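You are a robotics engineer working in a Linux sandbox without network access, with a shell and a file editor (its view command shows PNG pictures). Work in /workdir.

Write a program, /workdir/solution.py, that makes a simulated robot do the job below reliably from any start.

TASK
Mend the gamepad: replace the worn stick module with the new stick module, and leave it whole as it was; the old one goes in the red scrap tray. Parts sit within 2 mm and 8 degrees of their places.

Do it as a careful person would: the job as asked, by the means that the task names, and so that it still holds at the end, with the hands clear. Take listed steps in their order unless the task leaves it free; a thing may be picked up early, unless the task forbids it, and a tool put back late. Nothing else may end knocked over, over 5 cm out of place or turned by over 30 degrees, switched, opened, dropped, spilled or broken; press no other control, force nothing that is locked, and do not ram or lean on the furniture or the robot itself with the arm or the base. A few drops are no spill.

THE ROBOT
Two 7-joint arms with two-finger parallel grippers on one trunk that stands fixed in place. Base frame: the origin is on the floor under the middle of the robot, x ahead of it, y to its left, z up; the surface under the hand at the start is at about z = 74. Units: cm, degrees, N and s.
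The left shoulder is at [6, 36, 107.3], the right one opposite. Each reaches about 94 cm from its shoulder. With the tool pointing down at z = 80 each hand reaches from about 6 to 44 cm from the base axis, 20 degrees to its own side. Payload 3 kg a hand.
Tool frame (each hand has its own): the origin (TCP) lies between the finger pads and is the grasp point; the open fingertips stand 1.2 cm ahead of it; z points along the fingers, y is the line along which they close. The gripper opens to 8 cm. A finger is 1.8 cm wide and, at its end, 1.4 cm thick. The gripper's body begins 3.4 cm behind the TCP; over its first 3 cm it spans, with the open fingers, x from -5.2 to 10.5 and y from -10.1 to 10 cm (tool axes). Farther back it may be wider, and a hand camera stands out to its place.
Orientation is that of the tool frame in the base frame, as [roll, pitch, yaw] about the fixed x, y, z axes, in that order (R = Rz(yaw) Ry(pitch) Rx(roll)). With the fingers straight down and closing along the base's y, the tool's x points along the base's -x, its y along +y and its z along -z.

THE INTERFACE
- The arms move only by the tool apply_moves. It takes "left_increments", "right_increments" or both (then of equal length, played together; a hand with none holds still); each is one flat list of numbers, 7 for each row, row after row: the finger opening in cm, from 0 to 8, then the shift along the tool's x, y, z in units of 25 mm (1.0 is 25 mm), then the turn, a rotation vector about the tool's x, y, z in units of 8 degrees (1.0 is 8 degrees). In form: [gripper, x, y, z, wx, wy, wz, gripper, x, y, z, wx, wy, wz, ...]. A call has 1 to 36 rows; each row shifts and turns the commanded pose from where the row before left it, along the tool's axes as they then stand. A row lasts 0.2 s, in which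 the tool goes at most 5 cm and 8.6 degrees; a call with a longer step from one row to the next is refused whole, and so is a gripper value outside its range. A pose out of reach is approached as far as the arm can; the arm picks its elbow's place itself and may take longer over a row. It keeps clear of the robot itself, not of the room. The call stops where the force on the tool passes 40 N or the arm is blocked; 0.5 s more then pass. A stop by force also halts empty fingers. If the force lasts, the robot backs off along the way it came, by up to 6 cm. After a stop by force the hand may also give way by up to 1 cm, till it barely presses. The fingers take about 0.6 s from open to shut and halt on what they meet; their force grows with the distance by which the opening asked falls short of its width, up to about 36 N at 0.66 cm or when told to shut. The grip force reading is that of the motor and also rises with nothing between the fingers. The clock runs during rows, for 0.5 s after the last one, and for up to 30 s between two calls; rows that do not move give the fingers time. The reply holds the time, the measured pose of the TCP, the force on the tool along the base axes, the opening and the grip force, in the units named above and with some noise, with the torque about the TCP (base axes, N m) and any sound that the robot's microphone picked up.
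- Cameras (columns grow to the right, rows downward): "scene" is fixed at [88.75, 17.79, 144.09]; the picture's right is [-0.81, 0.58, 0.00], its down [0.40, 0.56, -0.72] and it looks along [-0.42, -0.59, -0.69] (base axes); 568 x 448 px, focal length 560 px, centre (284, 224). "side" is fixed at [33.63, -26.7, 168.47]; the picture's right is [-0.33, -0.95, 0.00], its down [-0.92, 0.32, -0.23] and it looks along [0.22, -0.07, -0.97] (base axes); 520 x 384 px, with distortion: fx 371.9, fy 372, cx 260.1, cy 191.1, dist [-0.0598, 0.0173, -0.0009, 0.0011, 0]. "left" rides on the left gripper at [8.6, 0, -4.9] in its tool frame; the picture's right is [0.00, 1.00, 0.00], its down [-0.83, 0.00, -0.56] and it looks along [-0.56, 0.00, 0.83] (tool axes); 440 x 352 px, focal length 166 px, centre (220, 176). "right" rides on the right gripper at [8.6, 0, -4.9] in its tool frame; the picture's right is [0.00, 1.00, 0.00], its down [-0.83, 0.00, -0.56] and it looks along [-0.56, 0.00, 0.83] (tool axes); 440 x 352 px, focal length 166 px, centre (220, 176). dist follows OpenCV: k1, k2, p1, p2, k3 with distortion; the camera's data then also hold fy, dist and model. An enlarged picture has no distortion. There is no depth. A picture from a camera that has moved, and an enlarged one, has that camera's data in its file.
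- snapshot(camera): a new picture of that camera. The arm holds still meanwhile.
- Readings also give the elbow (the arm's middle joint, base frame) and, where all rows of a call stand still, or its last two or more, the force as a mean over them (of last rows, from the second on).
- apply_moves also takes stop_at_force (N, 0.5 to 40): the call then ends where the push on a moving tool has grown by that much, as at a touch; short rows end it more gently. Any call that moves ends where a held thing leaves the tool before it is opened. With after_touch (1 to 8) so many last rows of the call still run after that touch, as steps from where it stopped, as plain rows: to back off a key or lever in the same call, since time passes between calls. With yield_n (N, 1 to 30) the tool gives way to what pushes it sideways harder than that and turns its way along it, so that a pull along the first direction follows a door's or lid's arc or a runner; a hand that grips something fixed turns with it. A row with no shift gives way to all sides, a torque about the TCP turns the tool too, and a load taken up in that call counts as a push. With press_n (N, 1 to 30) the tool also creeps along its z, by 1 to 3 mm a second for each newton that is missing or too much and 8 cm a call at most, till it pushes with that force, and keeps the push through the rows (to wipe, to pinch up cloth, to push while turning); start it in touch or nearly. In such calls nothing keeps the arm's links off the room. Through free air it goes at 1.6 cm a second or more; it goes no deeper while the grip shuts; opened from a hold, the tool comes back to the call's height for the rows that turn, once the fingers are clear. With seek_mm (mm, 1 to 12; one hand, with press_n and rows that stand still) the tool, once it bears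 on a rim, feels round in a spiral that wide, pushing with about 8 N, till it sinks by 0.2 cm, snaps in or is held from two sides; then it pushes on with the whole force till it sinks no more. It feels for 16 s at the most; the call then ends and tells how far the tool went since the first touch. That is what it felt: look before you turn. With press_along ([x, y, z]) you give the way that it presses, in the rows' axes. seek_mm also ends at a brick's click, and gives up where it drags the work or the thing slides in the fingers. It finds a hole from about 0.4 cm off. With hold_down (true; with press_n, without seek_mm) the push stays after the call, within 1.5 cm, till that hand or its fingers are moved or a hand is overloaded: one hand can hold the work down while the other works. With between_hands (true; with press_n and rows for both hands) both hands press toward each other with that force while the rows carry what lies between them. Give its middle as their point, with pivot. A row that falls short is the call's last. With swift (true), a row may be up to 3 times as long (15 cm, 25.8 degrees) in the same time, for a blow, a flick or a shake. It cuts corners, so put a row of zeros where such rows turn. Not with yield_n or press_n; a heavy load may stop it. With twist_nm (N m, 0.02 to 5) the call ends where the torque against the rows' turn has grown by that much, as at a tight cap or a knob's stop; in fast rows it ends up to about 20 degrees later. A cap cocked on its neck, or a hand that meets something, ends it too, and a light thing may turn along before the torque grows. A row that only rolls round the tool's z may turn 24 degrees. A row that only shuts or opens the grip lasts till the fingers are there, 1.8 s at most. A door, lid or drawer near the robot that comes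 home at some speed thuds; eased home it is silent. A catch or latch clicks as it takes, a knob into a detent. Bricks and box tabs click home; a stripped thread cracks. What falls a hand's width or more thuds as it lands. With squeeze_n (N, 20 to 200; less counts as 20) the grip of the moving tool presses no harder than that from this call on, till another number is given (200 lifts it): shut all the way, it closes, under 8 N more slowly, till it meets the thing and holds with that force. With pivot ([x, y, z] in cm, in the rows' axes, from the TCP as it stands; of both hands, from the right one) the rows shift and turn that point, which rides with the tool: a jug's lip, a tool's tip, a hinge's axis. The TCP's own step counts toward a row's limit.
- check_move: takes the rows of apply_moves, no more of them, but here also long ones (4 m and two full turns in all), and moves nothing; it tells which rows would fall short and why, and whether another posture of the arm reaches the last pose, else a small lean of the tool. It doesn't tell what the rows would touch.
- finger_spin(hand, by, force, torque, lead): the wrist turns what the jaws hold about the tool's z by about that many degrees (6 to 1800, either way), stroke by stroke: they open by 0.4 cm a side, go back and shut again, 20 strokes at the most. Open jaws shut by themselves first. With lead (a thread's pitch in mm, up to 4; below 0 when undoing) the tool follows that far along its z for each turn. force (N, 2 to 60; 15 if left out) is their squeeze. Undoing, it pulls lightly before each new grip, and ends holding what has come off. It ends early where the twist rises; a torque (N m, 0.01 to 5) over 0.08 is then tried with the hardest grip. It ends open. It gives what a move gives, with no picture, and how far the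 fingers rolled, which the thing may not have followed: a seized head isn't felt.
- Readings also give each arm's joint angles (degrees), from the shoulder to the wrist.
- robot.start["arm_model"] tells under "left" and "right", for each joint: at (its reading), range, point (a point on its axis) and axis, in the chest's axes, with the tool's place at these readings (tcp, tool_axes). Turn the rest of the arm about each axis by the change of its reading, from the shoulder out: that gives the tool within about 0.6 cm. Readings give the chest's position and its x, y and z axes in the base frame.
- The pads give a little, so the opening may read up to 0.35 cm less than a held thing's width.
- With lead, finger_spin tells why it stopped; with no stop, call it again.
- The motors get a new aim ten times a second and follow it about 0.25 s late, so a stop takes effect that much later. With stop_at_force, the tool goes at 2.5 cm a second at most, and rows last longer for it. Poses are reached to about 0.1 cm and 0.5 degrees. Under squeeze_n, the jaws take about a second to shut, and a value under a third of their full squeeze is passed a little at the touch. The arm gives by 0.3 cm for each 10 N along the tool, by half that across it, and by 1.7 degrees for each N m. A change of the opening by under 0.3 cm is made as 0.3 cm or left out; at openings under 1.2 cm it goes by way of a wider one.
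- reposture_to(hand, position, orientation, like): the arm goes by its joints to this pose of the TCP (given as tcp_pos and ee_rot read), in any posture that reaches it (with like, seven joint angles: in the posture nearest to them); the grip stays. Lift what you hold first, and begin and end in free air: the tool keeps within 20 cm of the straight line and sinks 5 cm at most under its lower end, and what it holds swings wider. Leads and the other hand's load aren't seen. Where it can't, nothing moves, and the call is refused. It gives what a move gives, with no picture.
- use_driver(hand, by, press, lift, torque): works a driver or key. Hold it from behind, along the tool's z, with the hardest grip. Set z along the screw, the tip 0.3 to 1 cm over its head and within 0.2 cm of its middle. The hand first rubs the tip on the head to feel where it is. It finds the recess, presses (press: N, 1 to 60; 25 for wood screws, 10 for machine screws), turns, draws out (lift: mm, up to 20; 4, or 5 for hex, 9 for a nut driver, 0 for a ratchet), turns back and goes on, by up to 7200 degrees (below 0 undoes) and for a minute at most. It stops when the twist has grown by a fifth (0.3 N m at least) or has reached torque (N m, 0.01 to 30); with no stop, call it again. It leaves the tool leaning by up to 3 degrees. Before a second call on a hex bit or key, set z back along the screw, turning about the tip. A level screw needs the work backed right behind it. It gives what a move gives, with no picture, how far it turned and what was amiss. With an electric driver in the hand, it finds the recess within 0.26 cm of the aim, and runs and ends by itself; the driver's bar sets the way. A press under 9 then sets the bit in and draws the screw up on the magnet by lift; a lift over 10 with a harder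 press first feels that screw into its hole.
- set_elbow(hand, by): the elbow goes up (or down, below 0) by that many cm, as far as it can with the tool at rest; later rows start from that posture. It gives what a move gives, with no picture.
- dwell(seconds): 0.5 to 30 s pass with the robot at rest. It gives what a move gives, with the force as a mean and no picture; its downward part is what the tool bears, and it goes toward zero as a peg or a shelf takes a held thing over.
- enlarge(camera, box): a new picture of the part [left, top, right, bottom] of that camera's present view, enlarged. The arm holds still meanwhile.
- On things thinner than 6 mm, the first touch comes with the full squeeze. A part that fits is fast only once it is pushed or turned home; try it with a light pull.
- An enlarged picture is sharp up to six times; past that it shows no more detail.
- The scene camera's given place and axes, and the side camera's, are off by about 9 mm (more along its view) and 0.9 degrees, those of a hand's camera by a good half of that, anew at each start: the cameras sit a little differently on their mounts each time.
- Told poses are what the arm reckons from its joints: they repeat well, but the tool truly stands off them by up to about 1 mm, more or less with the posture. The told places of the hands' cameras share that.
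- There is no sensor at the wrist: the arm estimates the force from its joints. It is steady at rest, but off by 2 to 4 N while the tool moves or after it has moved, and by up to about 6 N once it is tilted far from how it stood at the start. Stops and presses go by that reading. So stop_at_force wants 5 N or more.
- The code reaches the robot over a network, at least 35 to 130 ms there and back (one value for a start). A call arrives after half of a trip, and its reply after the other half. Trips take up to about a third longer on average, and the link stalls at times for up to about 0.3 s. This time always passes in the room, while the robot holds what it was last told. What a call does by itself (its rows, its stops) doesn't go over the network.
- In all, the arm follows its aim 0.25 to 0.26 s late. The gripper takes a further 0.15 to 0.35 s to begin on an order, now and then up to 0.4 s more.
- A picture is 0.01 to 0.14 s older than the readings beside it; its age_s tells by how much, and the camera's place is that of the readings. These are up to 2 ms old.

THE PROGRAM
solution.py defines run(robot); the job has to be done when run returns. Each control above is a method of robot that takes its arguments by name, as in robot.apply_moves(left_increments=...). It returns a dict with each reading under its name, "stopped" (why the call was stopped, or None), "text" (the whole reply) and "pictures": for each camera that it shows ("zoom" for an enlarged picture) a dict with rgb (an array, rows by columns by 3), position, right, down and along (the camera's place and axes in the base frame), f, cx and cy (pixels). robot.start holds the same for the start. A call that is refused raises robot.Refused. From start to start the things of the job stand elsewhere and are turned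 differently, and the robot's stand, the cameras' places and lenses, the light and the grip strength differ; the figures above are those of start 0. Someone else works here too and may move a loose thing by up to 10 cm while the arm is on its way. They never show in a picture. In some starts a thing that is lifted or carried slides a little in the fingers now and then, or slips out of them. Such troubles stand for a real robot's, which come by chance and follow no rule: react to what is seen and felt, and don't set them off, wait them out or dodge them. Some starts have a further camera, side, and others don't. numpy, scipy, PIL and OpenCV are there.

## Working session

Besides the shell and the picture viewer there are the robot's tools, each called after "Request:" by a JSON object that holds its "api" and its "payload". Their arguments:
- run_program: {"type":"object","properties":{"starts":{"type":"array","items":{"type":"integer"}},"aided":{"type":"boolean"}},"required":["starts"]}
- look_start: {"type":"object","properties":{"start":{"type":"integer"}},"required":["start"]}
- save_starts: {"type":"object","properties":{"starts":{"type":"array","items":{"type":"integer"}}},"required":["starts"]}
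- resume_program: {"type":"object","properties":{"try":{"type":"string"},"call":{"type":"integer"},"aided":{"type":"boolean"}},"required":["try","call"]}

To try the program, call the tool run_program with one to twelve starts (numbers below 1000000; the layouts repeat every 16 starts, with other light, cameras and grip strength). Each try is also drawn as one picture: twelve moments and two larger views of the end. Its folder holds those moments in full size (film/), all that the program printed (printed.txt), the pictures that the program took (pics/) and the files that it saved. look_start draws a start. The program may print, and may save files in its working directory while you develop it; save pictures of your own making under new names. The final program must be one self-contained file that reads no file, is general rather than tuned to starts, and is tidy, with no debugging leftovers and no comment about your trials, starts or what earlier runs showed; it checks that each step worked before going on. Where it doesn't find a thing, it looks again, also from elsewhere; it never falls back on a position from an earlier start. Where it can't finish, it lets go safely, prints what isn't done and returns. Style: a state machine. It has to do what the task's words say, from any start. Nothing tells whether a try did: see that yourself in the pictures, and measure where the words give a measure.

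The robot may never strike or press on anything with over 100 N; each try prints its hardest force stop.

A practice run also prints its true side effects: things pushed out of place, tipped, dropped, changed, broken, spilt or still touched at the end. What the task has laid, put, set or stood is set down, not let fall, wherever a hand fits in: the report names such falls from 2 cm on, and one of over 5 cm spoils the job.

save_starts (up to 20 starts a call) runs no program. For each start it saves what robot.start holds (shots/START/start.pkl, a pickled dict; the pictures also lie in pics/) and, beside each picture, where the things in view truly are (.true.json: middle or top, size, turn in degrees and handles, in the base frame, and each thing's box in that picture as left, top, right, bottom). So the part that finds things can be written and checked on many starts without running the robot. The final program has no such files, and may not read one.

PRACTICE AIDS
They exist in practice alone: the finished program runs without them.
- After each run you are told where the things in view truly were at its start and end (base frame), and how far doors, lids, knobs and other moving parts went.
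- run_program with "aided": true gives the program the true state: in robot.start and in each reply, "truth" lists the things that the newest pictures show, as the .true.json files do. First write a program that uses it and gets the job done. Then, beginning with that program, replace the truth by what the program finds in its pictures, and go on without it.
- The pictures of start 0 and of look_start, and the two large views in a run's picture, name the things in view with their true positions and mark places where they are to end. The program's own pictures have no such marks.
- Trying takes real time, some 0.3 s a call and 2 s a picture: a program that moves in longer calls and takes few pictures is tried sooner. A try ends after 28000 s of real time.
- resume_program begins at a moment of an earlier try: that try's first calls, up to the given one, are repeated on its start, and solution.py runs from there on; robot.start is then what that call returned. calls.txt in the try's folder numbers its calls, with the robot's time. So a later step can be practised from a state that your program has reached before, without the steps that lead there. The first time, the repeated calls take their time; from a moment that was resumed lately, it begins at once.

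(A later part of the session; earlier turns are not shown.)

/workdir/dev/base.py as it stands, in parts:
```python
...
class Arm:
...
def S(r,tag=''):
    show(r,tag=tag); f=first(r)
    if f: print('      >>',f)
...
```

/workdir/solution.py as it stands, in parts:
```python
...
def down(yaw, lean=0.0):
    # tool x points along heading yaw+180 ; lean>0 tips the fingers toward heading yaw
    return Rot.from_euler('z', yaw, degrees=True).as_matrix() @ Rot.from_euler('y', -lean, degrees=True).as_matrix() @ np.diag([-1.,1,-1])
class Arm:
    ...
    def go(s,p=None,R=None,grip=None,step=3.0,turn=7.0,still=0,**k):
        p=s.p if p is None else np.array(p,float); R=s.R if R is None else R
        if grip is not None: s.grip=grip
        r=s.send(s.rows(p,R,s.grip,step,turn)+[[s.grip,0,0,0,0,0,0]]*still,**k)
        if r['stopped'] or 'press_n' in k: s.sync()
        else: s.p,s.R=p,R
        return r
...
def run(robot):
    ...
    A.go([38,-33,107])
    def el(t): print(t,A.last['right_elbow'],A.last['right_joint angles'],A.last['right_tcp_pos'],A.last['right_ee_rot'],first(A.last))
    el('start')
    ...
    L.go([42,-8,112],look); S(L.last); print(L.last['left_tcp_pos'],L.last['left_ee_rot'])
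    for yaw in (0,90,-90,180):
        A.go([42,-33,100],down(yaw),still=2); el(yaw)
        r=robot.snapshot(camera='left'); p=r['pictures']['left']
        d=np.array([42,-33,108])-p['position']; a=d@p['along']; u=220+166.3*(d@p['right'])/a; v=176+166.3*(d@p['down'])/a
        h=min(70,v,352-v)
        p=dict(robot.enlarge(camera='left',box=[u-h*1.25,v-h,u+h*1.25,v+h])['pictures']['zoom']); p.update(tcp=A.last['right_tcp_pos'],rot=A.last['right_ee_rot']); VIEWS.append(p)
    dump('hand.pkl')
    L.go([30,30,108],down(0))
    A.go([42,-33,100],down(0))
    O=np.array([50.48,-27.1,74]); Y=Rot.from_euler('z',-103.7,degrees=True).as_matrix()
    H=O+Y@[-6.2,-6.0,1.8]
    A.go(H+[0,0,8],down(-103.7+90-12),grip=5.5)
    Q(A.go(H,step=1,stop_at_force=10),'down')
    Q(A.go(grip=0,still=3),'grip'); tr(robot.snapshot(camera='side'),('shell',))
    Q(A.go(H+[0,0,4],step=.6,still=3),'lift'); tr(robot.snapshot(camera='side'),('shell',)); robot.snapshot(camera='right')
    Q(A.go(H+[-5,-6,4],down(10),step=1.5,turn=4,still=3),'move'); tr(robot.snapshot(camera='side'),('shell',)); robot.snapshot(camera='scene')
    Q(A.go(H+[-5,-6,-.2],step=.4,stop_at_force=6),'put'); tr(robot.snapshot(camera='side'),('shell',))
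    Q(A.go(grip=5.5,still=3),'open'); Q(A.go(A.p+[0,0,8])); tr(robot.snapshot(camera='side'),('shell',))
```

Request:
{"api": "run_program", "payload": {"starts": [0], "aided": true}}

```text
start 0: the program ran to its end; ended at 49 s after 35 calls; force stops 0; side effects: none; picture: runs/021_start0/film.png
truly, at the start (base frame, cm): gamepad shell middle [48.5, -26.6, 75.9], turned -104.0 degrees; stick module middle [60.9, -18.2, 76.0], turned -112.0 degrees; faceplate middle [50.5, -27.1, 76.8], turned -104.0 degrees; thumb cap middle [50.0, -25.0, 78.1], turned -104.0 degrees; thumb cap middle [49.1, -28.7, 78.1], turned -104.0 degrees; direction disc middle [52.2, -22.6, 77.7], turned -104.0 degrees; red scrap tray top [65.8, -31.8, 74.4], turned 56.0 degrees; blue plug middle [52.4, -2.4, 74.6], turned -90.0 degrees; blue plug middle [52.4, 2.4, 74.6], turned -90.0 degrees; blue lead middle [41.2, 0.0, 74.3]; orange plug middle [52.4, 8.6, 74.5], turned -90.0 degrees; orange lead middle [41.2, 11.0, 74.3]; pink parts holder middle [60.9, -18.2, 74.5], turned -112.0 degrees; orange plug middle [52.4, 13.4, 74.5], turned -90.0 degrees; green plug middle [52.7, 19.6, 74.6], turned -90.0 degrees; green lead middle [41.2, 22.0, 74.3]
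truly, at the end (base frame, cm): gamepad shell middle [48.5, -26.6, 75.9], turned -104.0 degrees; stick module middle [60.9, -18.2, 76.0], turned -112.0 degrees; faceplate middle [50.5, -27.1, 76.8], turned -104.0 degrees; thumb cap middle [50.0, -25.0, 78.1], turned -104.0 degrees; thumb cap middle [49.1, -28.7, 78.1], turned -104.0 degrees; direction disc middle [52.2, -22.6, 77.7], turned -104.0 degrees; red scrap tray top [65.8, -31.8, 74.4], turned 56.0 degrees; pink parts holder middle [60.9, -18.2, 74.5], turned -112.0 degrees; green lead middle [41.2, 22.0, 74.3]; red scrap tray middle [65.8, -31.8, 75.0], turned -124.0 degrees; blue plug middle [52.4, -2.4, 74.6], turned -90.0 degrees; blue lead middle [41.2, 0.0, 74.3]; orange lead middle [41.2, 11.0, 74.3]; green plug middle [52.7, 24.4, 74.6], turned -90.0 degrees; green plug middle [52.7, 19.6, 74.6], turned -90.0 degrees; blue plug middle [52.4, 2.4, 74.6], turned -90.0 degrees
start [-9.19, -32.5, 135.98] [-7.1, -42.8, 11.4, 156.7, 8.4, 65.8, -2.1] [37.94, -33.05, 106.96] [-179.9, 0.0, 180.0] []
yaw90 [-1.22, -38.5, 139.09] [11.5, -27.9, -7.0, 157.8, -4.2, 50.0, -82.0] [41.94, -33.0, 99.95] [179.9, 0.1, -90.0] []
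up [-1.22, -38.5, 139.09] [11.5, -27.9, -7.1, 157.8, -4.2, 50.0, -82.0] [41.95, -33.05, 99.96] [179.9, 0.1, -90.1] ['right hand out of reach, approached as far as the arm can: row 1']
repost [-1.4, -36.01, 139.11] [2.4, -27.7, 2.3, 157.8, 1.6, 50.0, -86.5] [41.95, -33.03, 99.96] [179.9, 0.1, -90.1] []
 11.1 [41.94, -33.04, 99.97] [180.0, 0.1, -90.1] F [2.0, 0.9, 0.3] w 8.0 0.0 None []
[41.93, -7.99, 112.02] [179.9, 50.3, 89.9]
0 [-1.82, -31.18, 138.69] [-14.1, -29.4, 19.5, 157.8, 12.3, 50.6, -4.7] [41.92, -33.04, 99.94] [179.9, 0.2, 179.9] []
90 [-1.41, -35.89, 139.1] [2.0, -27.7, 2.7, 157.8, 1.8, 50.0, -86.8] [41.93, -33.05, 99.98] [179.9, 0.1, -90.0] []
-90 [-1.81, -25.4, 137.21] [-31.3, -33.8, 37.1, 156.8, 24.4, 53.9, 75.9] [41.96, -33.05, 99.99] [180.0, 0.1, 90.0] []
180 [8.4, -3.48, 105.89] [-80.9, -98.6, 66.3, 149.8, 73.3, 109.6, 118.8] [41.98, -33.22, 99.98] [-179.7, 0.3, 9.5] ['right hand out of reach, approached as far as the arm can: row 13 (row 13: joint 2, 7 at its end (1 is at the shoulder); short by 0.1 cm and 7.0 degrees)']
down [41.64, -35.43, 95.08] [-179.1, 0.2, 6.9] F [1.6, -0.5, 2.0] w 5.5  []
grip [41.64, -35.43, 95.08] [-179.1, 0.2, 6.9] F [1.6, -0.5, 2.1] w 0.0  []
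     T gamepad shell [48.5, -26.6, 75.9] -104.0 0 [74.0, 77.8]
lift [41.68, -35.53, 99.06] [-179.1, 0.2, 6.9] F [1.1, 0.4, -2.1] w 0.0  []
     T gamepad shell [48.5, -26.6, 75.9] -104.0 0 [74.0, 77.8]
move [42.65, -27.77, 99.2] [-179.1, -0.2, 42.7] F [-0.4, 0.3, -0.2] w 0.0  []
     T gamepad shell [48.5, -26.6, 75.9] -104.0 0 [74.0, 77.8]
put [42.57, -27.69, 95.0] [-179.1, -0.2, 42.7] F [1.9, 0.9, 2.9] w 0.0  []
     T gamepad shell [48.5, -26.6, 75.9] -104.0 0 [74.0, 77.8]
open [42.6, -27.74, 95.0] [-179.1, -0.2, 42.7] F [2.0, 1.3, 2.2] w 5.52  []
 [42.67, -27.84, 102.98] [-179.1, -0.2, 42.7] F [-0.3, 0.0, -0.5] w 5.52  []
     T gamepad shell [48.5, -26.6, 75.9] -104.0 0 [74.0, 77.8]
```

View /tmp/b.png

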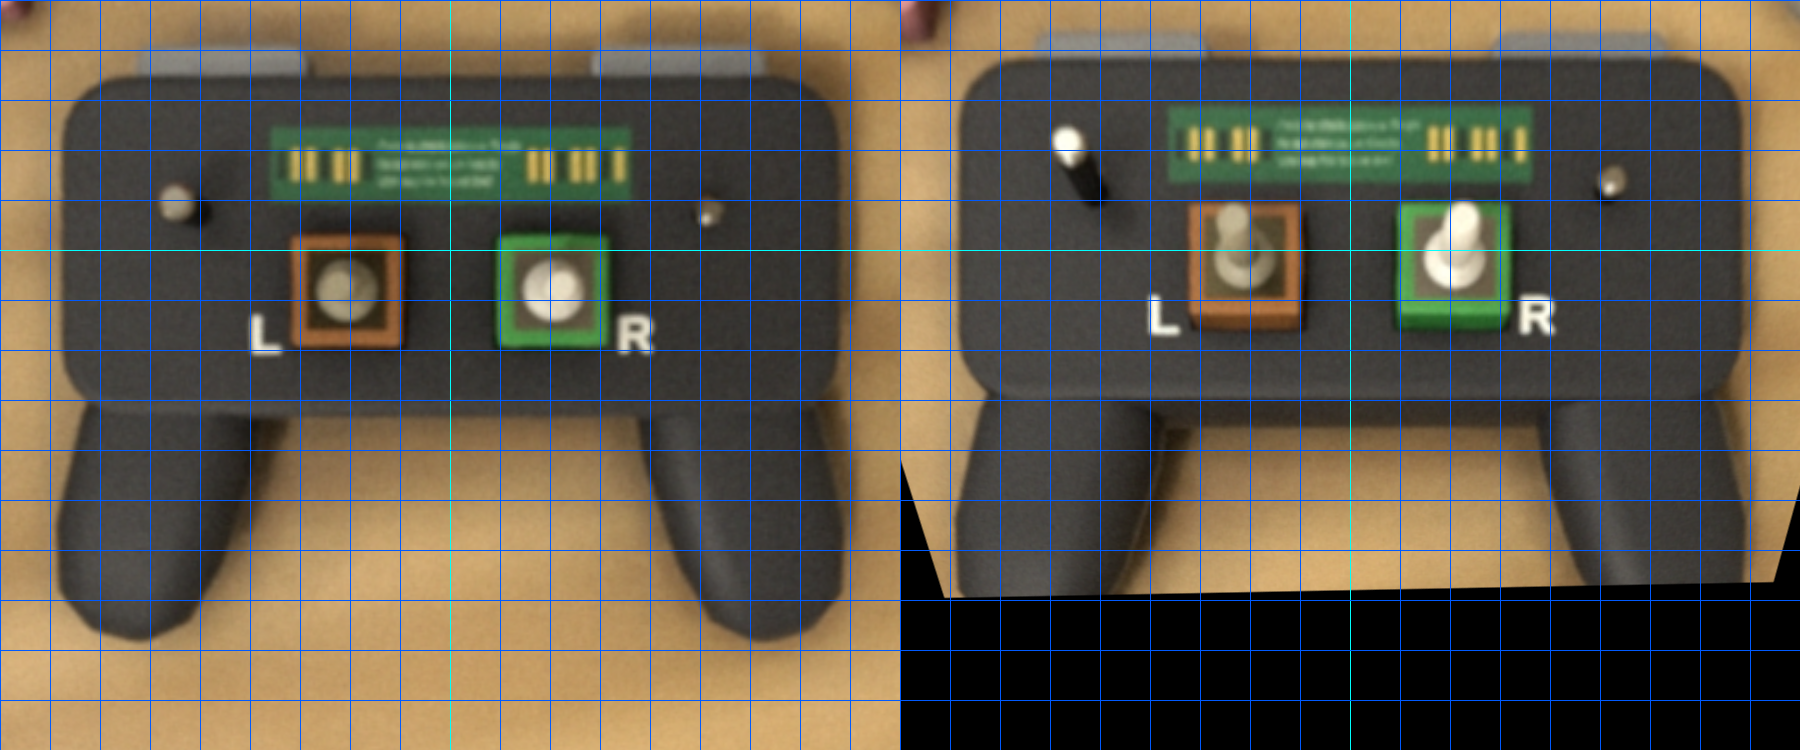

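```bash
cd /workdir; python - <<'E'
import pickle,numpy as np,cv2
from scipy.spatial.transform import Rotation as Rot
import itertools
V=pickle.load(open('runs/021_start0/hand.pkl','rb')); ims=[]
boxes=[((-3.2,3.2),(-10.2,10.2),(-10,-3.4)),((-5.2,-3.2),(-2.2,2.2),(-8.5,-3.4)),((3.2,10.5),(-2.5,2.5),(-9,-3.4))]
for p in V[:3]:
    im=cv2.resize(p['rgb'],None,fx=1.5,fy=1.5,interpolation=cv2.INTER_CUBIC); R=Rot.from_euler('xyz',p['rot'],degrees=True).as_matrix(); raw=im.copy()
    for b in boxes:
        C=np.array(list(itertools.product(*b))); d=C@R.T+p['tcp']-p['position']; a=d@p['along']
        px=np.c_[p['cx']+p['f']*(d@p['right'])/a,p['cy']+p['f']*(d@p['down'])/a]*1.5
        for i in range(8):
            for k in (1,2,4):
                if not i&k: cv2.line(im,tuple(px[i].astype(int).tolist()),tuple(px[i|k].astype(int).tolist()),(0,255,0),1)
    ims.append(np.vstack([raw,im]))
cv2.imwrite('/tmp/a.png',np.hstack(ims)[...,::-1])
E
python - <<'E'
s=open('/workdir/solution.py').read()
a=s.index("    def el(t)"); b=s.index("    L.go([30,30,108],down(0))")
s=s[:a]+s[b:]
s=s.replace("[-6.2,-6.0,1.8]","[-6.05,-5.6,1.8]").replace("+90-12","+90-14")
open('/workdir/solution.py','w').write(s)
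E
```

```text
(no output)
```

View /tmp/a.png

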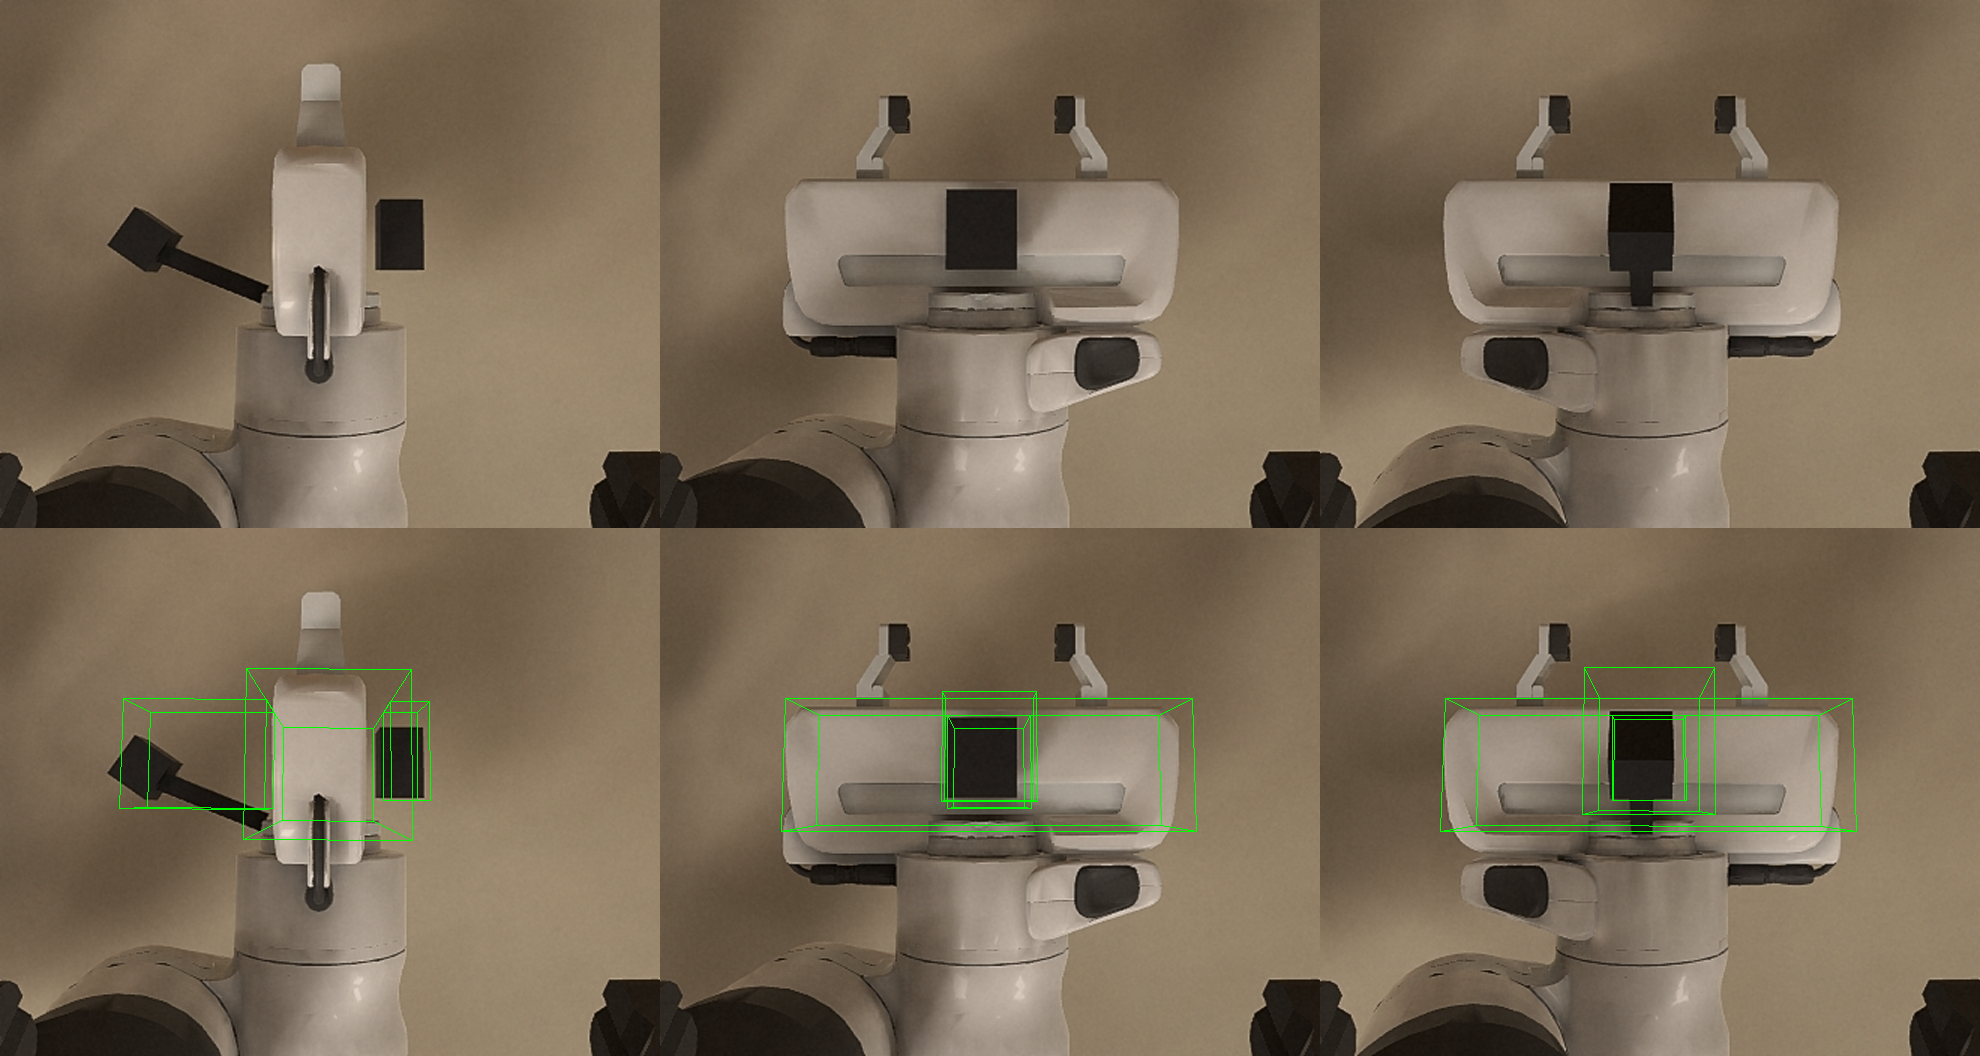

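Request:
{"api": "run_program", "payload": {"starts": [0], "aided": true}}

```text
start 0: the program ran to its end; ended at 27 s after 19 calls; force stops 0; side effects: none; picture: runs/022_start0/film.png
truly, at the start (base frame, cm): gamepad shell middle [48.5, -26.6, 75.9], turned -104.0 degrees; stick module middle [60.9, -18.2, 76.0], turned -112.0 degrees; faceplate middle [50.5, -27.1, 76.8], turned -104.0 degrees; thumb cap middle [50.0, -25.0, 78.1], turned -104.0 degrees; thumb cap middle [49.1, -28.7, 78.1], turned -104.0 degrees; direction disc middle [52.2, -22.6, 77.7], turned -104.0 degrees; red scrap tray top [65.8, -31.8, 74.4], turned 56.0 degrees; blue plug middle [52.4, -2.4, 74.6], turned -90.0 degrees; blue plug middle [52.4, 2.4, 74.6], turned -90.0 degrees; blue lead middle [41.2, 0.0, 74.3]; orange plug middle [52.4, 8.6, 74.5], turned -90.0 degrees; orange lead middle [41.2, 11.0, 74.3]; pink parts holder middle [60.9, -18.2, 74.5], turned -112.0 degrees; orange plug middle [52.4, 13.4, 74.5], turned -90.0 degrees; green plug middle [52.7, 19.6, 74.6], turned -90.0 degrees; green lead middle [41.2, 22.0, 74.3]
truly, at the end (base frame, cm): gamepad shell middle [47.3, -29.9, 75.9], turned -65.0 degrees; stick module middle [60.9, -18.2, 76.0], turned -112.0 degrees; faceplate middle [49.1, -29.1, 76.8], turned -65.0 degrees; thumb cap middle [47.5, -27.8, 78.1], turned -65.0 degrees; thumb cap middle [49.1, -31.2, 78.1], turned -65.0 degrees; direction disc middle [47.6, -24.5, 77.7], turned -65.0 degrees; red scrap tray top [65.8, -31.8, 74.4], turned 56.0 degrees; pink parts holder middle [60.9, -18.2, 74.5], turned -112.0 degrees; red scrap tray middle [65.8, -31.8, 75.0], turned -124.0 degrees; blue plug middle [52.4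, -2.4, 74.6], turned -90.0 degrees; blue lead middle [41.2, 0.0, 74.3]; blue plug middle [52.4, 2.4, 74.6], turned -90.0 degrees; green lead middle [41.2, 22.0, 74.3]; orange plug middle [52.4, 8.6, 74.5], turned -90.0 degrees; orange lead middle [41.2, 11.0, 74.3]; green plug middle [52.7, 24.4, 74.6], turned -90.0 degrees
down [46.39, -19.93, 75.81] [179.9, -0.1, 152.2] F [-1.0, 0.1, -1.2] w 5.5  []
grip [46.4, -19.93, 75.82] [179.9, -0.1, 152.2] F [-0.9, 0.0, 0.4] w 3.4  []
     T gamepad shell [48.5, -26.7, 75.9] -103.0 0 [74.0, 77.8]
lift [46.39, -19.95, 79.81] [-179.9, -0.2, 152.2] F [0.0, 0.5, -4.0] w 3.4  []
     T gamepad shell [48.6, -26.7, 79.4] -103.0 7 [76.6, 82.2]
move [41.38, -25.92, 79.77] [-179.8, 0.0, -170.2] F [0.2, -0.2, -2.3] w 3.4  []
     T gamepad shell [47.3, -30.0, 79.3] -66.0 8 [76.5, 82.2]
put [41.37, -26.0, 75.87] [-180.0, 0.4, -170.0] F [-0.3, 0.8, -0.4] w 3.4 STOP []
     T gamepad shell [47.3, -30.0, 75.9] -65.0 0 [74.0, 77.8]
open [41.4, -25.97, 75.88] [179.9, -0.1, -170.0] F [-1.1, 1.2, 0.5] w 5.5  []
 [41.47, -25.98, 83.75] [179.7, -0.1, -170.1] F [1.2, -2.1, -0.8] w 5.5  []
     T gamepad shell [47.3, -29.9, 75.9] -65.0 0 [74.0, 77.8]
```

```bash
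cd /workdir; cat > dev/cols.py <<'E'
import pickle,numpy as np,cv2
import matplotlib; 
E
python -c "import matplotlib" ; cat > dev/cols.py <<'E'
import pickle,numpy as np,cv2
np.set_printoptions(precision=2,suppress=True,linewidth=220)
def rect(v,z,res=.25):
    X,Y=np.meshgrid(np.arange(15,100,res),np.arange(-75,15,res),indexing='ij'); P=np.stack([X,Y,np.full_like(X,z)],-1)-v['position']; a=P@v['along']
    return cv2.remap(cv2.GaussianBlur(v['rgb'],(0,0),.7),(v['cx']-.5+v['f']*(P@v['right'])/a).astype('f4'),(v['cy']-.5+v['f']*(P@v['down'])/a).astype('f4'),1).astype('f4')
rows=[]
for s in range(16,28):
    V=pickle.load(open(f'runs/020_start{s}/survey.pkl','rb')); T=V[-1]['truth']
    def at(im,x,y,r=2): i,j=int((x-15)*4),int((y+75)*4); return np.median(im[i-r:i+r+1,j-r:j+r+1].reshape(-1,3),0)
    out=[]
    for k in (0,2,4):
        im=rect(V[k],74); w=np.median(im[(45-15)*4:(65-15)*4,(75-50)*4:(75-10)*4].reshape(-1,3),0)
        L=np.log(im+3)-np.log(w+3); a=L[...,0]-L[...,1]; b=L[...,2]-L[...,1]; g=L[...,1]
        out.append(np.clip(np.dstack([128+a*250,128+g*100,128+b*250]),0,255).astype('u1')[::-1,::-1])
        if k==2:
            f=lambda c:np.array([np.log((c[0]+3)/(w[0]+3))-np.log((c[1]+3)/(w[1]+3)),np.log((c[2]+3)/(w[2]+3))-np.log((c[1]+3)/(w[1]+3)),np.log((c[1]+3)/(w[1]+3))])
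            pl=T['faceplate']['centre']; h=T['stick module']['centre']; t=T['red scrap tray']; t=t.get('centre') or t['top']; d=T['direction disc']['centre']; c=T['thumb cap']['centre']
            print(s,w,'wall',f(at(im,60,-70)),'plate',f(at(rect(V[k],77.2),*pl[:2],4)),'pink',f(at(rect(V[k],75),h[0]-1.8,h[1],1)),'tray',f(at(im,*t[:2])),'disc',f(at(rect(V[k],78),*d[:2],1)),'cap',f(at(rect(V[k],78.9),*c[:2],1)))
    rows.append(np.hstack(out))
M=np.vstack([np.hstack(rows[i:i+2]) for i in range(0,12,2)]); cv2.imwrite('/tmp/a.png',cv2.resize(M,None,fx=.8,fy=.8,interpolation=cv2.INTER_AREA)[...,::-1])
E
python dev/cols.py
```

```text
16 [93. 75. 50.] wall [-0.13  0.18  0.18] plate [-0.22  0.29  0.29] pink [ 0.18  0.43 -0.04] tray [ 0.7   0.24 -0.55] disc [-0.21  0.35 -0.2 ] cap [-0.97  0.35 -0.04]
17 [128.  97.  62.] wall [-0.13  0.18  0.21] plate [-0.21  0.3   0.19] pink [ 0.15  0.39 -0.16] tray [ 0.69  0.26 -0.69] disc [-0.23  0.35 -0.4 ] cap [-1.02  0.33 -0.05]
18 [144. 115.  77.] wall [-0.12  0.19  0.22] plate [-0.2   0.29  0.19] pink [ 0.12  0.38 -0.16] tray [ 0.66  0.27 -0.61] disc [-0.22  0.35 -0.44] cap [-1.07  0.33  0.01]
19 [121.  95.  63.] wall [-0.15  0.2   0.19] plate [-0.22  0.29  0.12] pink [-0.28  0.12 -0.17] tray [ 0.66  0.24 -0.58] disc [-0.23  0.31  0.16] cap [-0.25  0.28  0.13]
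20 [173. 125.  82.] wall [-0.11  0.16  0.12] plate [-0.21  0.28  0.1 ] pink [ 0.07  0.19 -0.11] tray [ 0.56  0.24 -0.58] disc [-0.18  0.28 -0.14] cap [-0.38  0.26  0.03]
21 [117.  94.  63.] wall [-0.14  0.21  0.19] plate [-0.22  0.29  0.02] pink [ 0.08  0.35 -0.22] tray [ 0.6   0.29 -0.53] disc [-0.21  0.34 -0.68] cap [-0.96  0.34 -0.17]
22 [118.  92.  60.] wall [-0.1   0.17  0.08] plate [-0.21  0.29  0.1 ] pink [ 0.12  0.27 -0.05] tray [ 0.66  0.25 -0.55] disc [-0.18  0.29 -0.15] cap [-0.19  0.26 -0.01]
23 [137. 104.  72.] wall [-0.14  0.17  0.3 ] plate [-0.23  0.28  0.08] pink [ 0.13  0.38 -0.1 ] tray [ 0.61  0.27 -0.58] disc [-0.22  0.36 -0.48] cap [-1.16  0.33 -0.02]
24 [141. 109.  69.] wall [-0.13  0.19  0.22] plate [-0.21  0.29  0.13] pink [ 0.16  0.4  -0.07] tray [ 0.68  0.26 -0.64] disc [-0.2   0.34 -0.44] cap [-0.84  0.33 -0.06]
25 [135.  99.  64.] wall [-0.16  0.19  0.27] plate [-0.29  0.31 -0.08] pink [ 0.07  0.2  -0.05] tray [ 0.66  0.22 -0.6 ] disc [-0.19  0.29 -0.56] cap [-0.58  0.28 -0.08]
26 [154. 128.  86.] wall [-0.13  0.18  0.18] plate [-0.28  0.29  0.  ] pink [ 0.14  0.3  -0.32] tray [ 0.67  0.24 -0.67] disc [-0.21  0.31 -0.6 ] cap [-0.96  0.33 -0.31]
27 [158. 122.  80.] wall [-0.12  0.17  0.13] plate [-0.25  0.29  0.16] pink [ 0.15  0.4  -0.04] tray [ 0.61  0.28 -0.54] disc [-0.22  0.34 -0.36] cap [-1.12  0.35 -0.03]Traceback (most recent call last):
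  File "<string>", line 1, in <module>
    import matplotlib
ModuleNotFoundError: No module named 'matplotlib'
```

View /tmp/a.png

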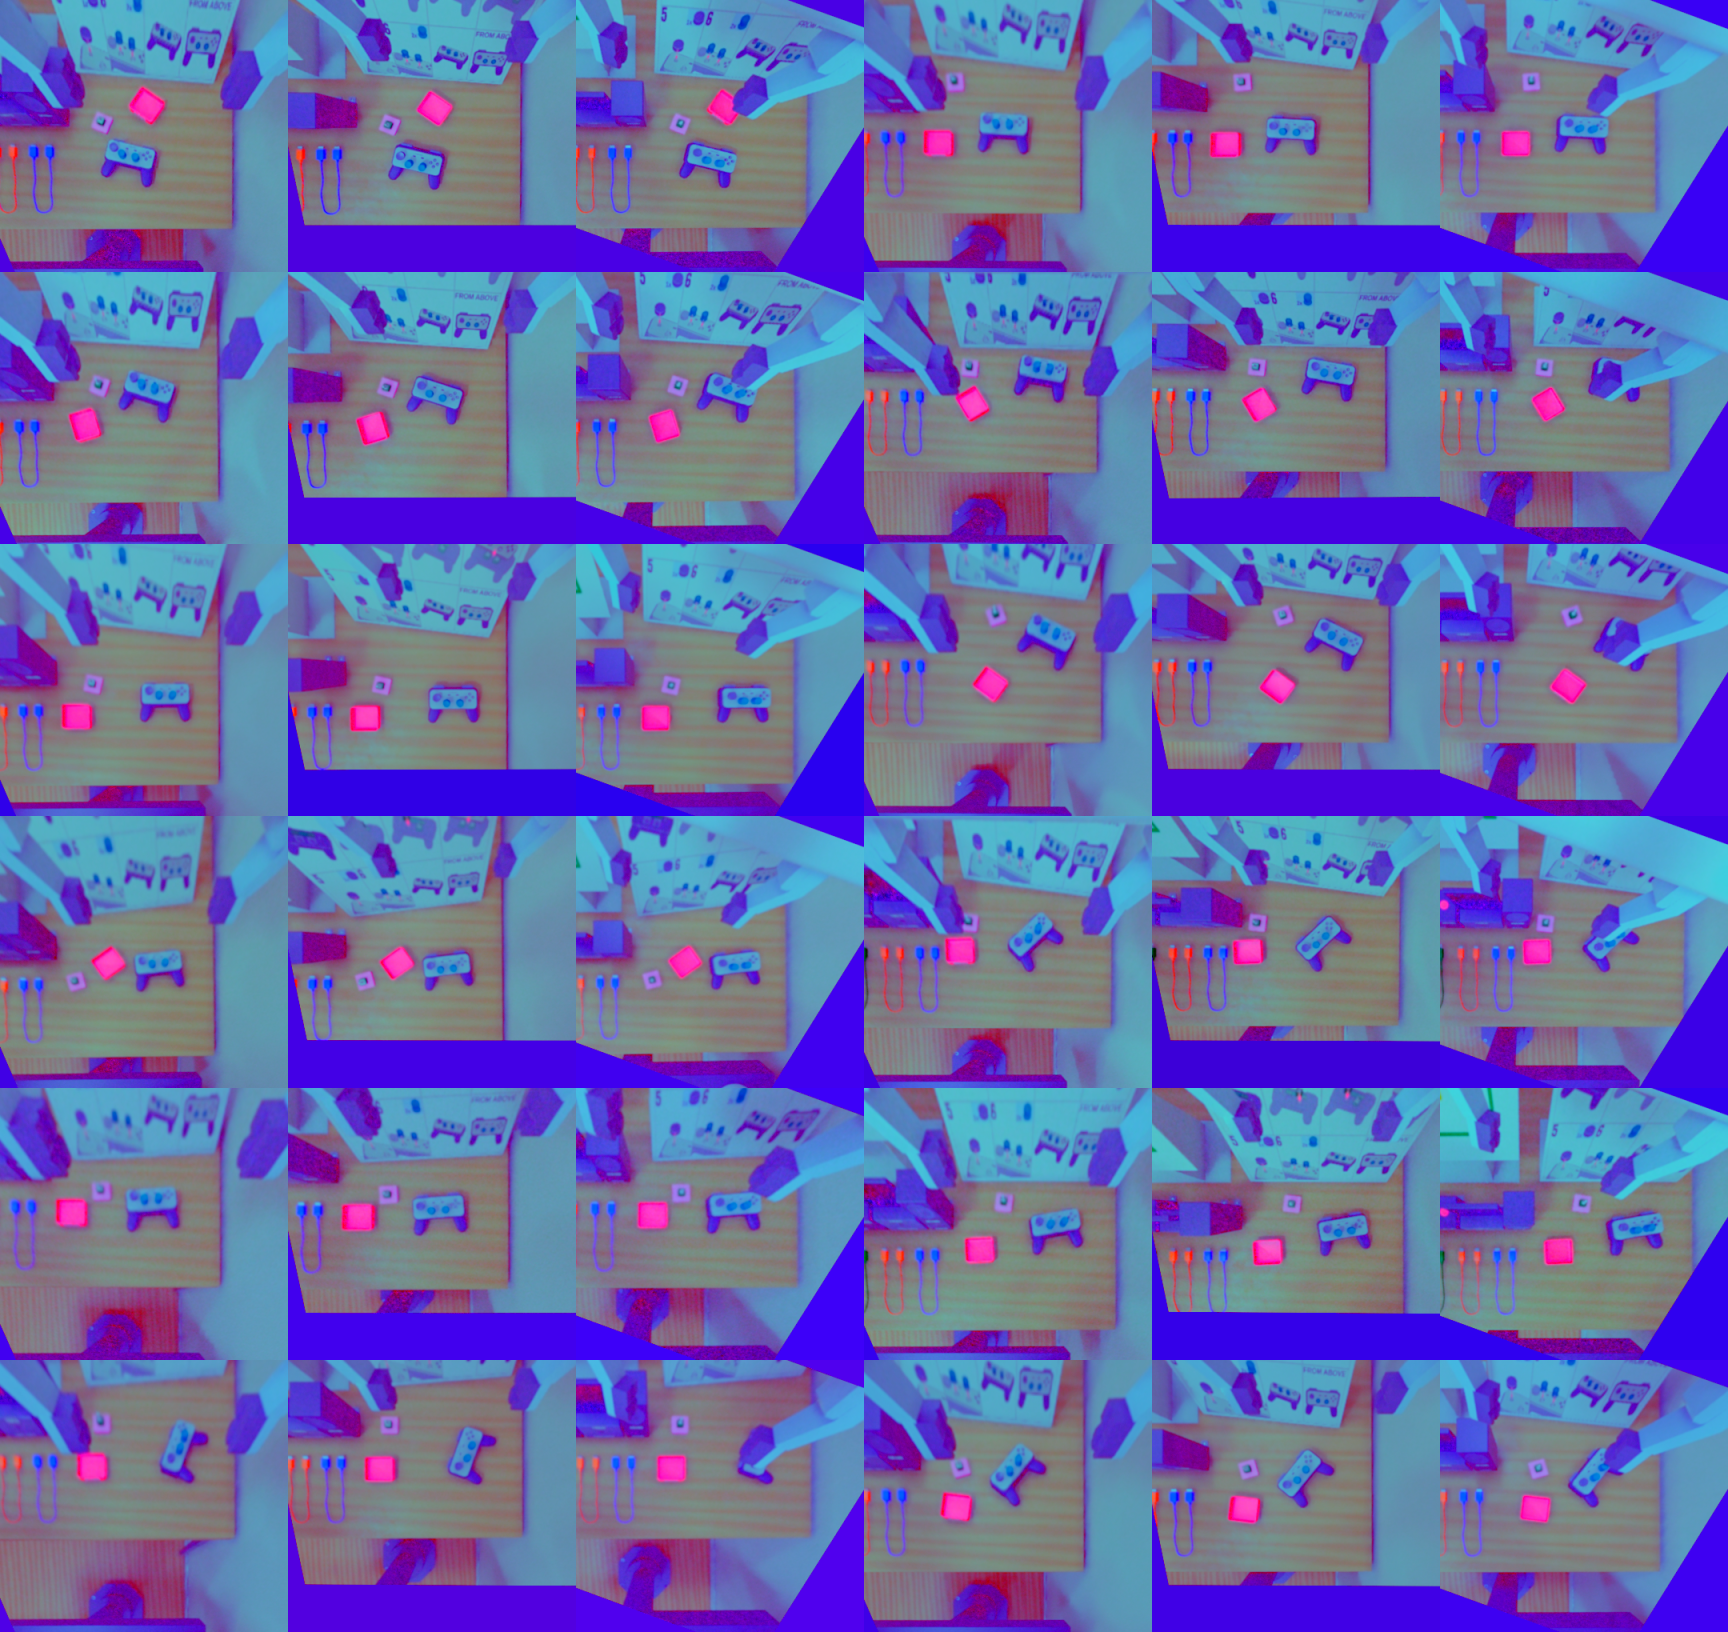

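```bash
cd /workdir; cat dev/base.py > solution.py; cat >> solution.py <<'E'
def run(robot):
    A=Arm(robot,'right'); L=Arm(robot,'left')
    O=np.array([45,-28,84.])
    def W(psi,p): return O+Rot.from_euler('z',psi,degrees=True).as_matrix()@p
    L.go([45,0,108])
    A.go([45,-40,108],down(60))
    psi=-90
    S(L.go(W(psi,[-6.1,-5.9,3.6]),down(psi+25,20)),'left'); print(L.last['left_tcp_pos'],L.last['left_joint angles'])
    for p,a in (([1.5,0,3.6],0),([-1.9,-.9,3.5],10),([-4.8,.6,4.5],40),([-6,-5,4.5],0)):
        rows=A.rows(W(psi,p),down(psi+180+a),4)
        r=robot.check_move(right_increments=[float(v) for row in rows for v in row])
        print(p,{k:v for k,v in r.items()})
E
```

```text
(no output)
```

Request:
{"api": "run_program", "payload": {"starts": [0], "aided": true}}

```text
start 0: the program ran to its end; ended at 7 s after 7 calls; force stops 0; side effects: none; picture: runs/023_start0/film.png
truly, at the start (base frame, cm): gamepad shell middle [48.5, -26.6, 75.9], turned -104.0 degrees; stick module middle [60.9, -18.2, 76.0], turned -112.0 degrees; faceplate middle [50.5, -27.1, 76.8], turned -104.0 degrees; thumb cap middle [50.0, -25.0, 78.1], turned -104.0 degrees; thumb cap middle [49.1, -28.7, 78.1], turned -104.0 degrees; direction disc middle [52.2, -22.6, 77.7], turned -104.0 degrees; red scrap tray top [65.8, -31.8, 74.4], turned 56.0 degrees; blue plug middle [52.4, -2.4, 74.6], turned -90.0 degrees; blue plug middle [52.4, 2.4, 74.6], turned -90.0 degrees; blue lead middle [41.2, 0.0, 74.3]; orange plug middle [52.4, 8.6, 74.5], turned -90.0 degrees; orange lead middle [41.2, 11.0, 74.3]; pink parts holder middle [60.9, -18.2, 74.5], turned -112.0 degrees; orange plug middle [52.4, 13.4, 74.5], turned -90.0 degrees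; green plug middle [52.7, 19.6, 74.6], turned -90.0 degrees; green lead middle [41.2, 22.0, 74.3]
truly, at the end (base frame, cm): gamepad shell middle [48.5, -26.6, 75.9], turned -104.0 degrees; stick module middle [60.9, -18.2, 76.0], turned -112.0 degrees; faceplate middle [50.5, -27.1, 76.8], turned -104.0 degrees; thumb cap middle [50.0, -25.0, 78.1], turned -104.0 degrees; thumb cap middle [49.1, -28.7, 78.1], turned -104.0 degrees; direction disc middle [52.2, -22.6, 77.7], turned -104.0 degrees; red scrap tray top [65.8, -31.8, 74.4], turned 56.0 degrees; blue lead middle [41.2, 0.0, 74.3]; pink parts holder middle [60.9, -18.2, 74.5], turned -112.0 degrees; blue plug middle [52.4, -2.4, 74.6], turned -90.0 degrees; blue plug middle [52.4, 2.4, 74.6], turned -90.0 degrees; red scrap tray middle [65.8, -31.8, 75.0], turned -124.0 degrees; orange lead middle [41.2, 11.0, 74.3]; orange plug middle [52.4, 8.6, 74.5], turned -90.0 degrees; orange plug middle [52.4, 13.4, 74.5], turned -90.0 degrees
 arm would meet the other arm; short by 1.7 cm and 2.0 degrees; no clear posture reaches the last pose from here; it does with the tool turned by [11.0, 11.0, 0.0] degrees about the base axes)', 'right hand would fall short': 'row 9, 10 (row 9: the arm would meet the other arm; short by 1.7 cm and 2.0 degrees; no clear posture reaches the last pose from here; it does with the tool turned by [11.0, 11.0, 0.0] degrees about the base axes)', 'truth': [{'name': 'gamepad shell', 'centre': [48.5, -26.6, 75.9], 'size': [15.7, 11.8, 3.8], 'yaw': -104.0, 'tilt': 0, 'foot_top_z': [74.0, 77.8]}, {'name': 'stick module', 'centre': [60.9, -18.2, 76.0], 'size': [2.0, 2.0, 2.8], 'yaw': -112.0, 'tilt': 0, 'foot_top_z': [74.6, 77.4]}, {'name': 'faceplate', 'centre': [50.5, -27.1, 76.8],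 'size': [13.6, 5.4, 1.3], 'yaw': -104.0, 'tilt': 0, 'foot_top_z': [76.2, 77.5]}, {'name': 'thumb cap', 'centre': [50.0, -25.0, 78.1], 'size': [2.1, 2.1, 1.7], 'yaw': -104.0, 'tilt': 0, 'foot_top_z': [77.2, 78.9]}, {'name': 'thumb cap', 'centre': [49.1, -28.7, 78.1], 'size': [2.1, 2.1, 1.7], 'yaw': -104.0, 'tilt': 0, 'foot_top_z': [77.2, 78.9]}, {'name': 'direction disc', 'centre': [52.2, -22.6, 77.7], 'size': [2.4, 2.4, 0.9], 'yaw': -104.0, 'tilt': 0, 'foot_top_z': [77.2, 78.1]}, {'name': 'red scrap tray', 'top': [65.8, -31.8, 74.4], 'size': [7.6, 6.6], 'yaw': 56.0}, {'name': 'blue lead', 'centre': [41.2, 0.0, 74.3], 'corners': [[34.2, 1.6, 74.2], [34.4, -2.0, 74.2], [49.7, -2.4, 74.6], [49.7, 2.4, 74.6]], 'top_z': 74.6}, {'name': 'pink parts holder', 'centre': [60.9, -18.2, 74.5], 'size': [5.0, 5.0, 1.0], 'yaw': -112.0, 'tilt': 0, 'foot_top_z': [74.0, 75.0]}, {'name': 'blue plug', 'centre': [52.4, -2.4, 74.6], 'size': [2.1, 1.2, 3.9], 'yaw': -90.0, 'tilt': 90, 'foot_top_z': [74.0, 75.2]}, {'name': 'blue plug', 'centre': [52.4, 2.4, 74.6], 'size': [2.1, 1.2, 3.9], 'yaw': -90.0, 'tilt': 90, 'foot_top_z': [74.0, 75.2]}, {'name': 'red scrap tray', 'centre': [65.8, -31.8, 75.0], 'size': [8.5, 7.5, 2.0], 'yaw': -124.0, 'tilt': 0, 'foot_top_z': [74.0, 76.0]}, {'name': 'orange lead', 'centre': [41.2, 11.0, 74.3], 'corners': [[34.4, 12.4, 74.2], [34.3, 8.9, 74.2], [49.7, 8.6, 74.5], [49.7, 13.4, 74.5]], 'top_z': 74.6}, {'name': 'orange plug', 'centre': [52.4, 8.6, 74.5], 'size': [1.7, 1.1, 3.9], 'yaw': -90.0, 'tilt': 90, 'foot_top_z': [74.0, 75.1]}, {'name': 'orange plug', 'centre': [52.4, 13.4, 74.5], 'size': [1.7, 1.1, 3.9], 'yaw': -90.0, 'tilt': 90, 'foot_top_z': [74.0, 75.1]}], 'pictures': {}}
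```

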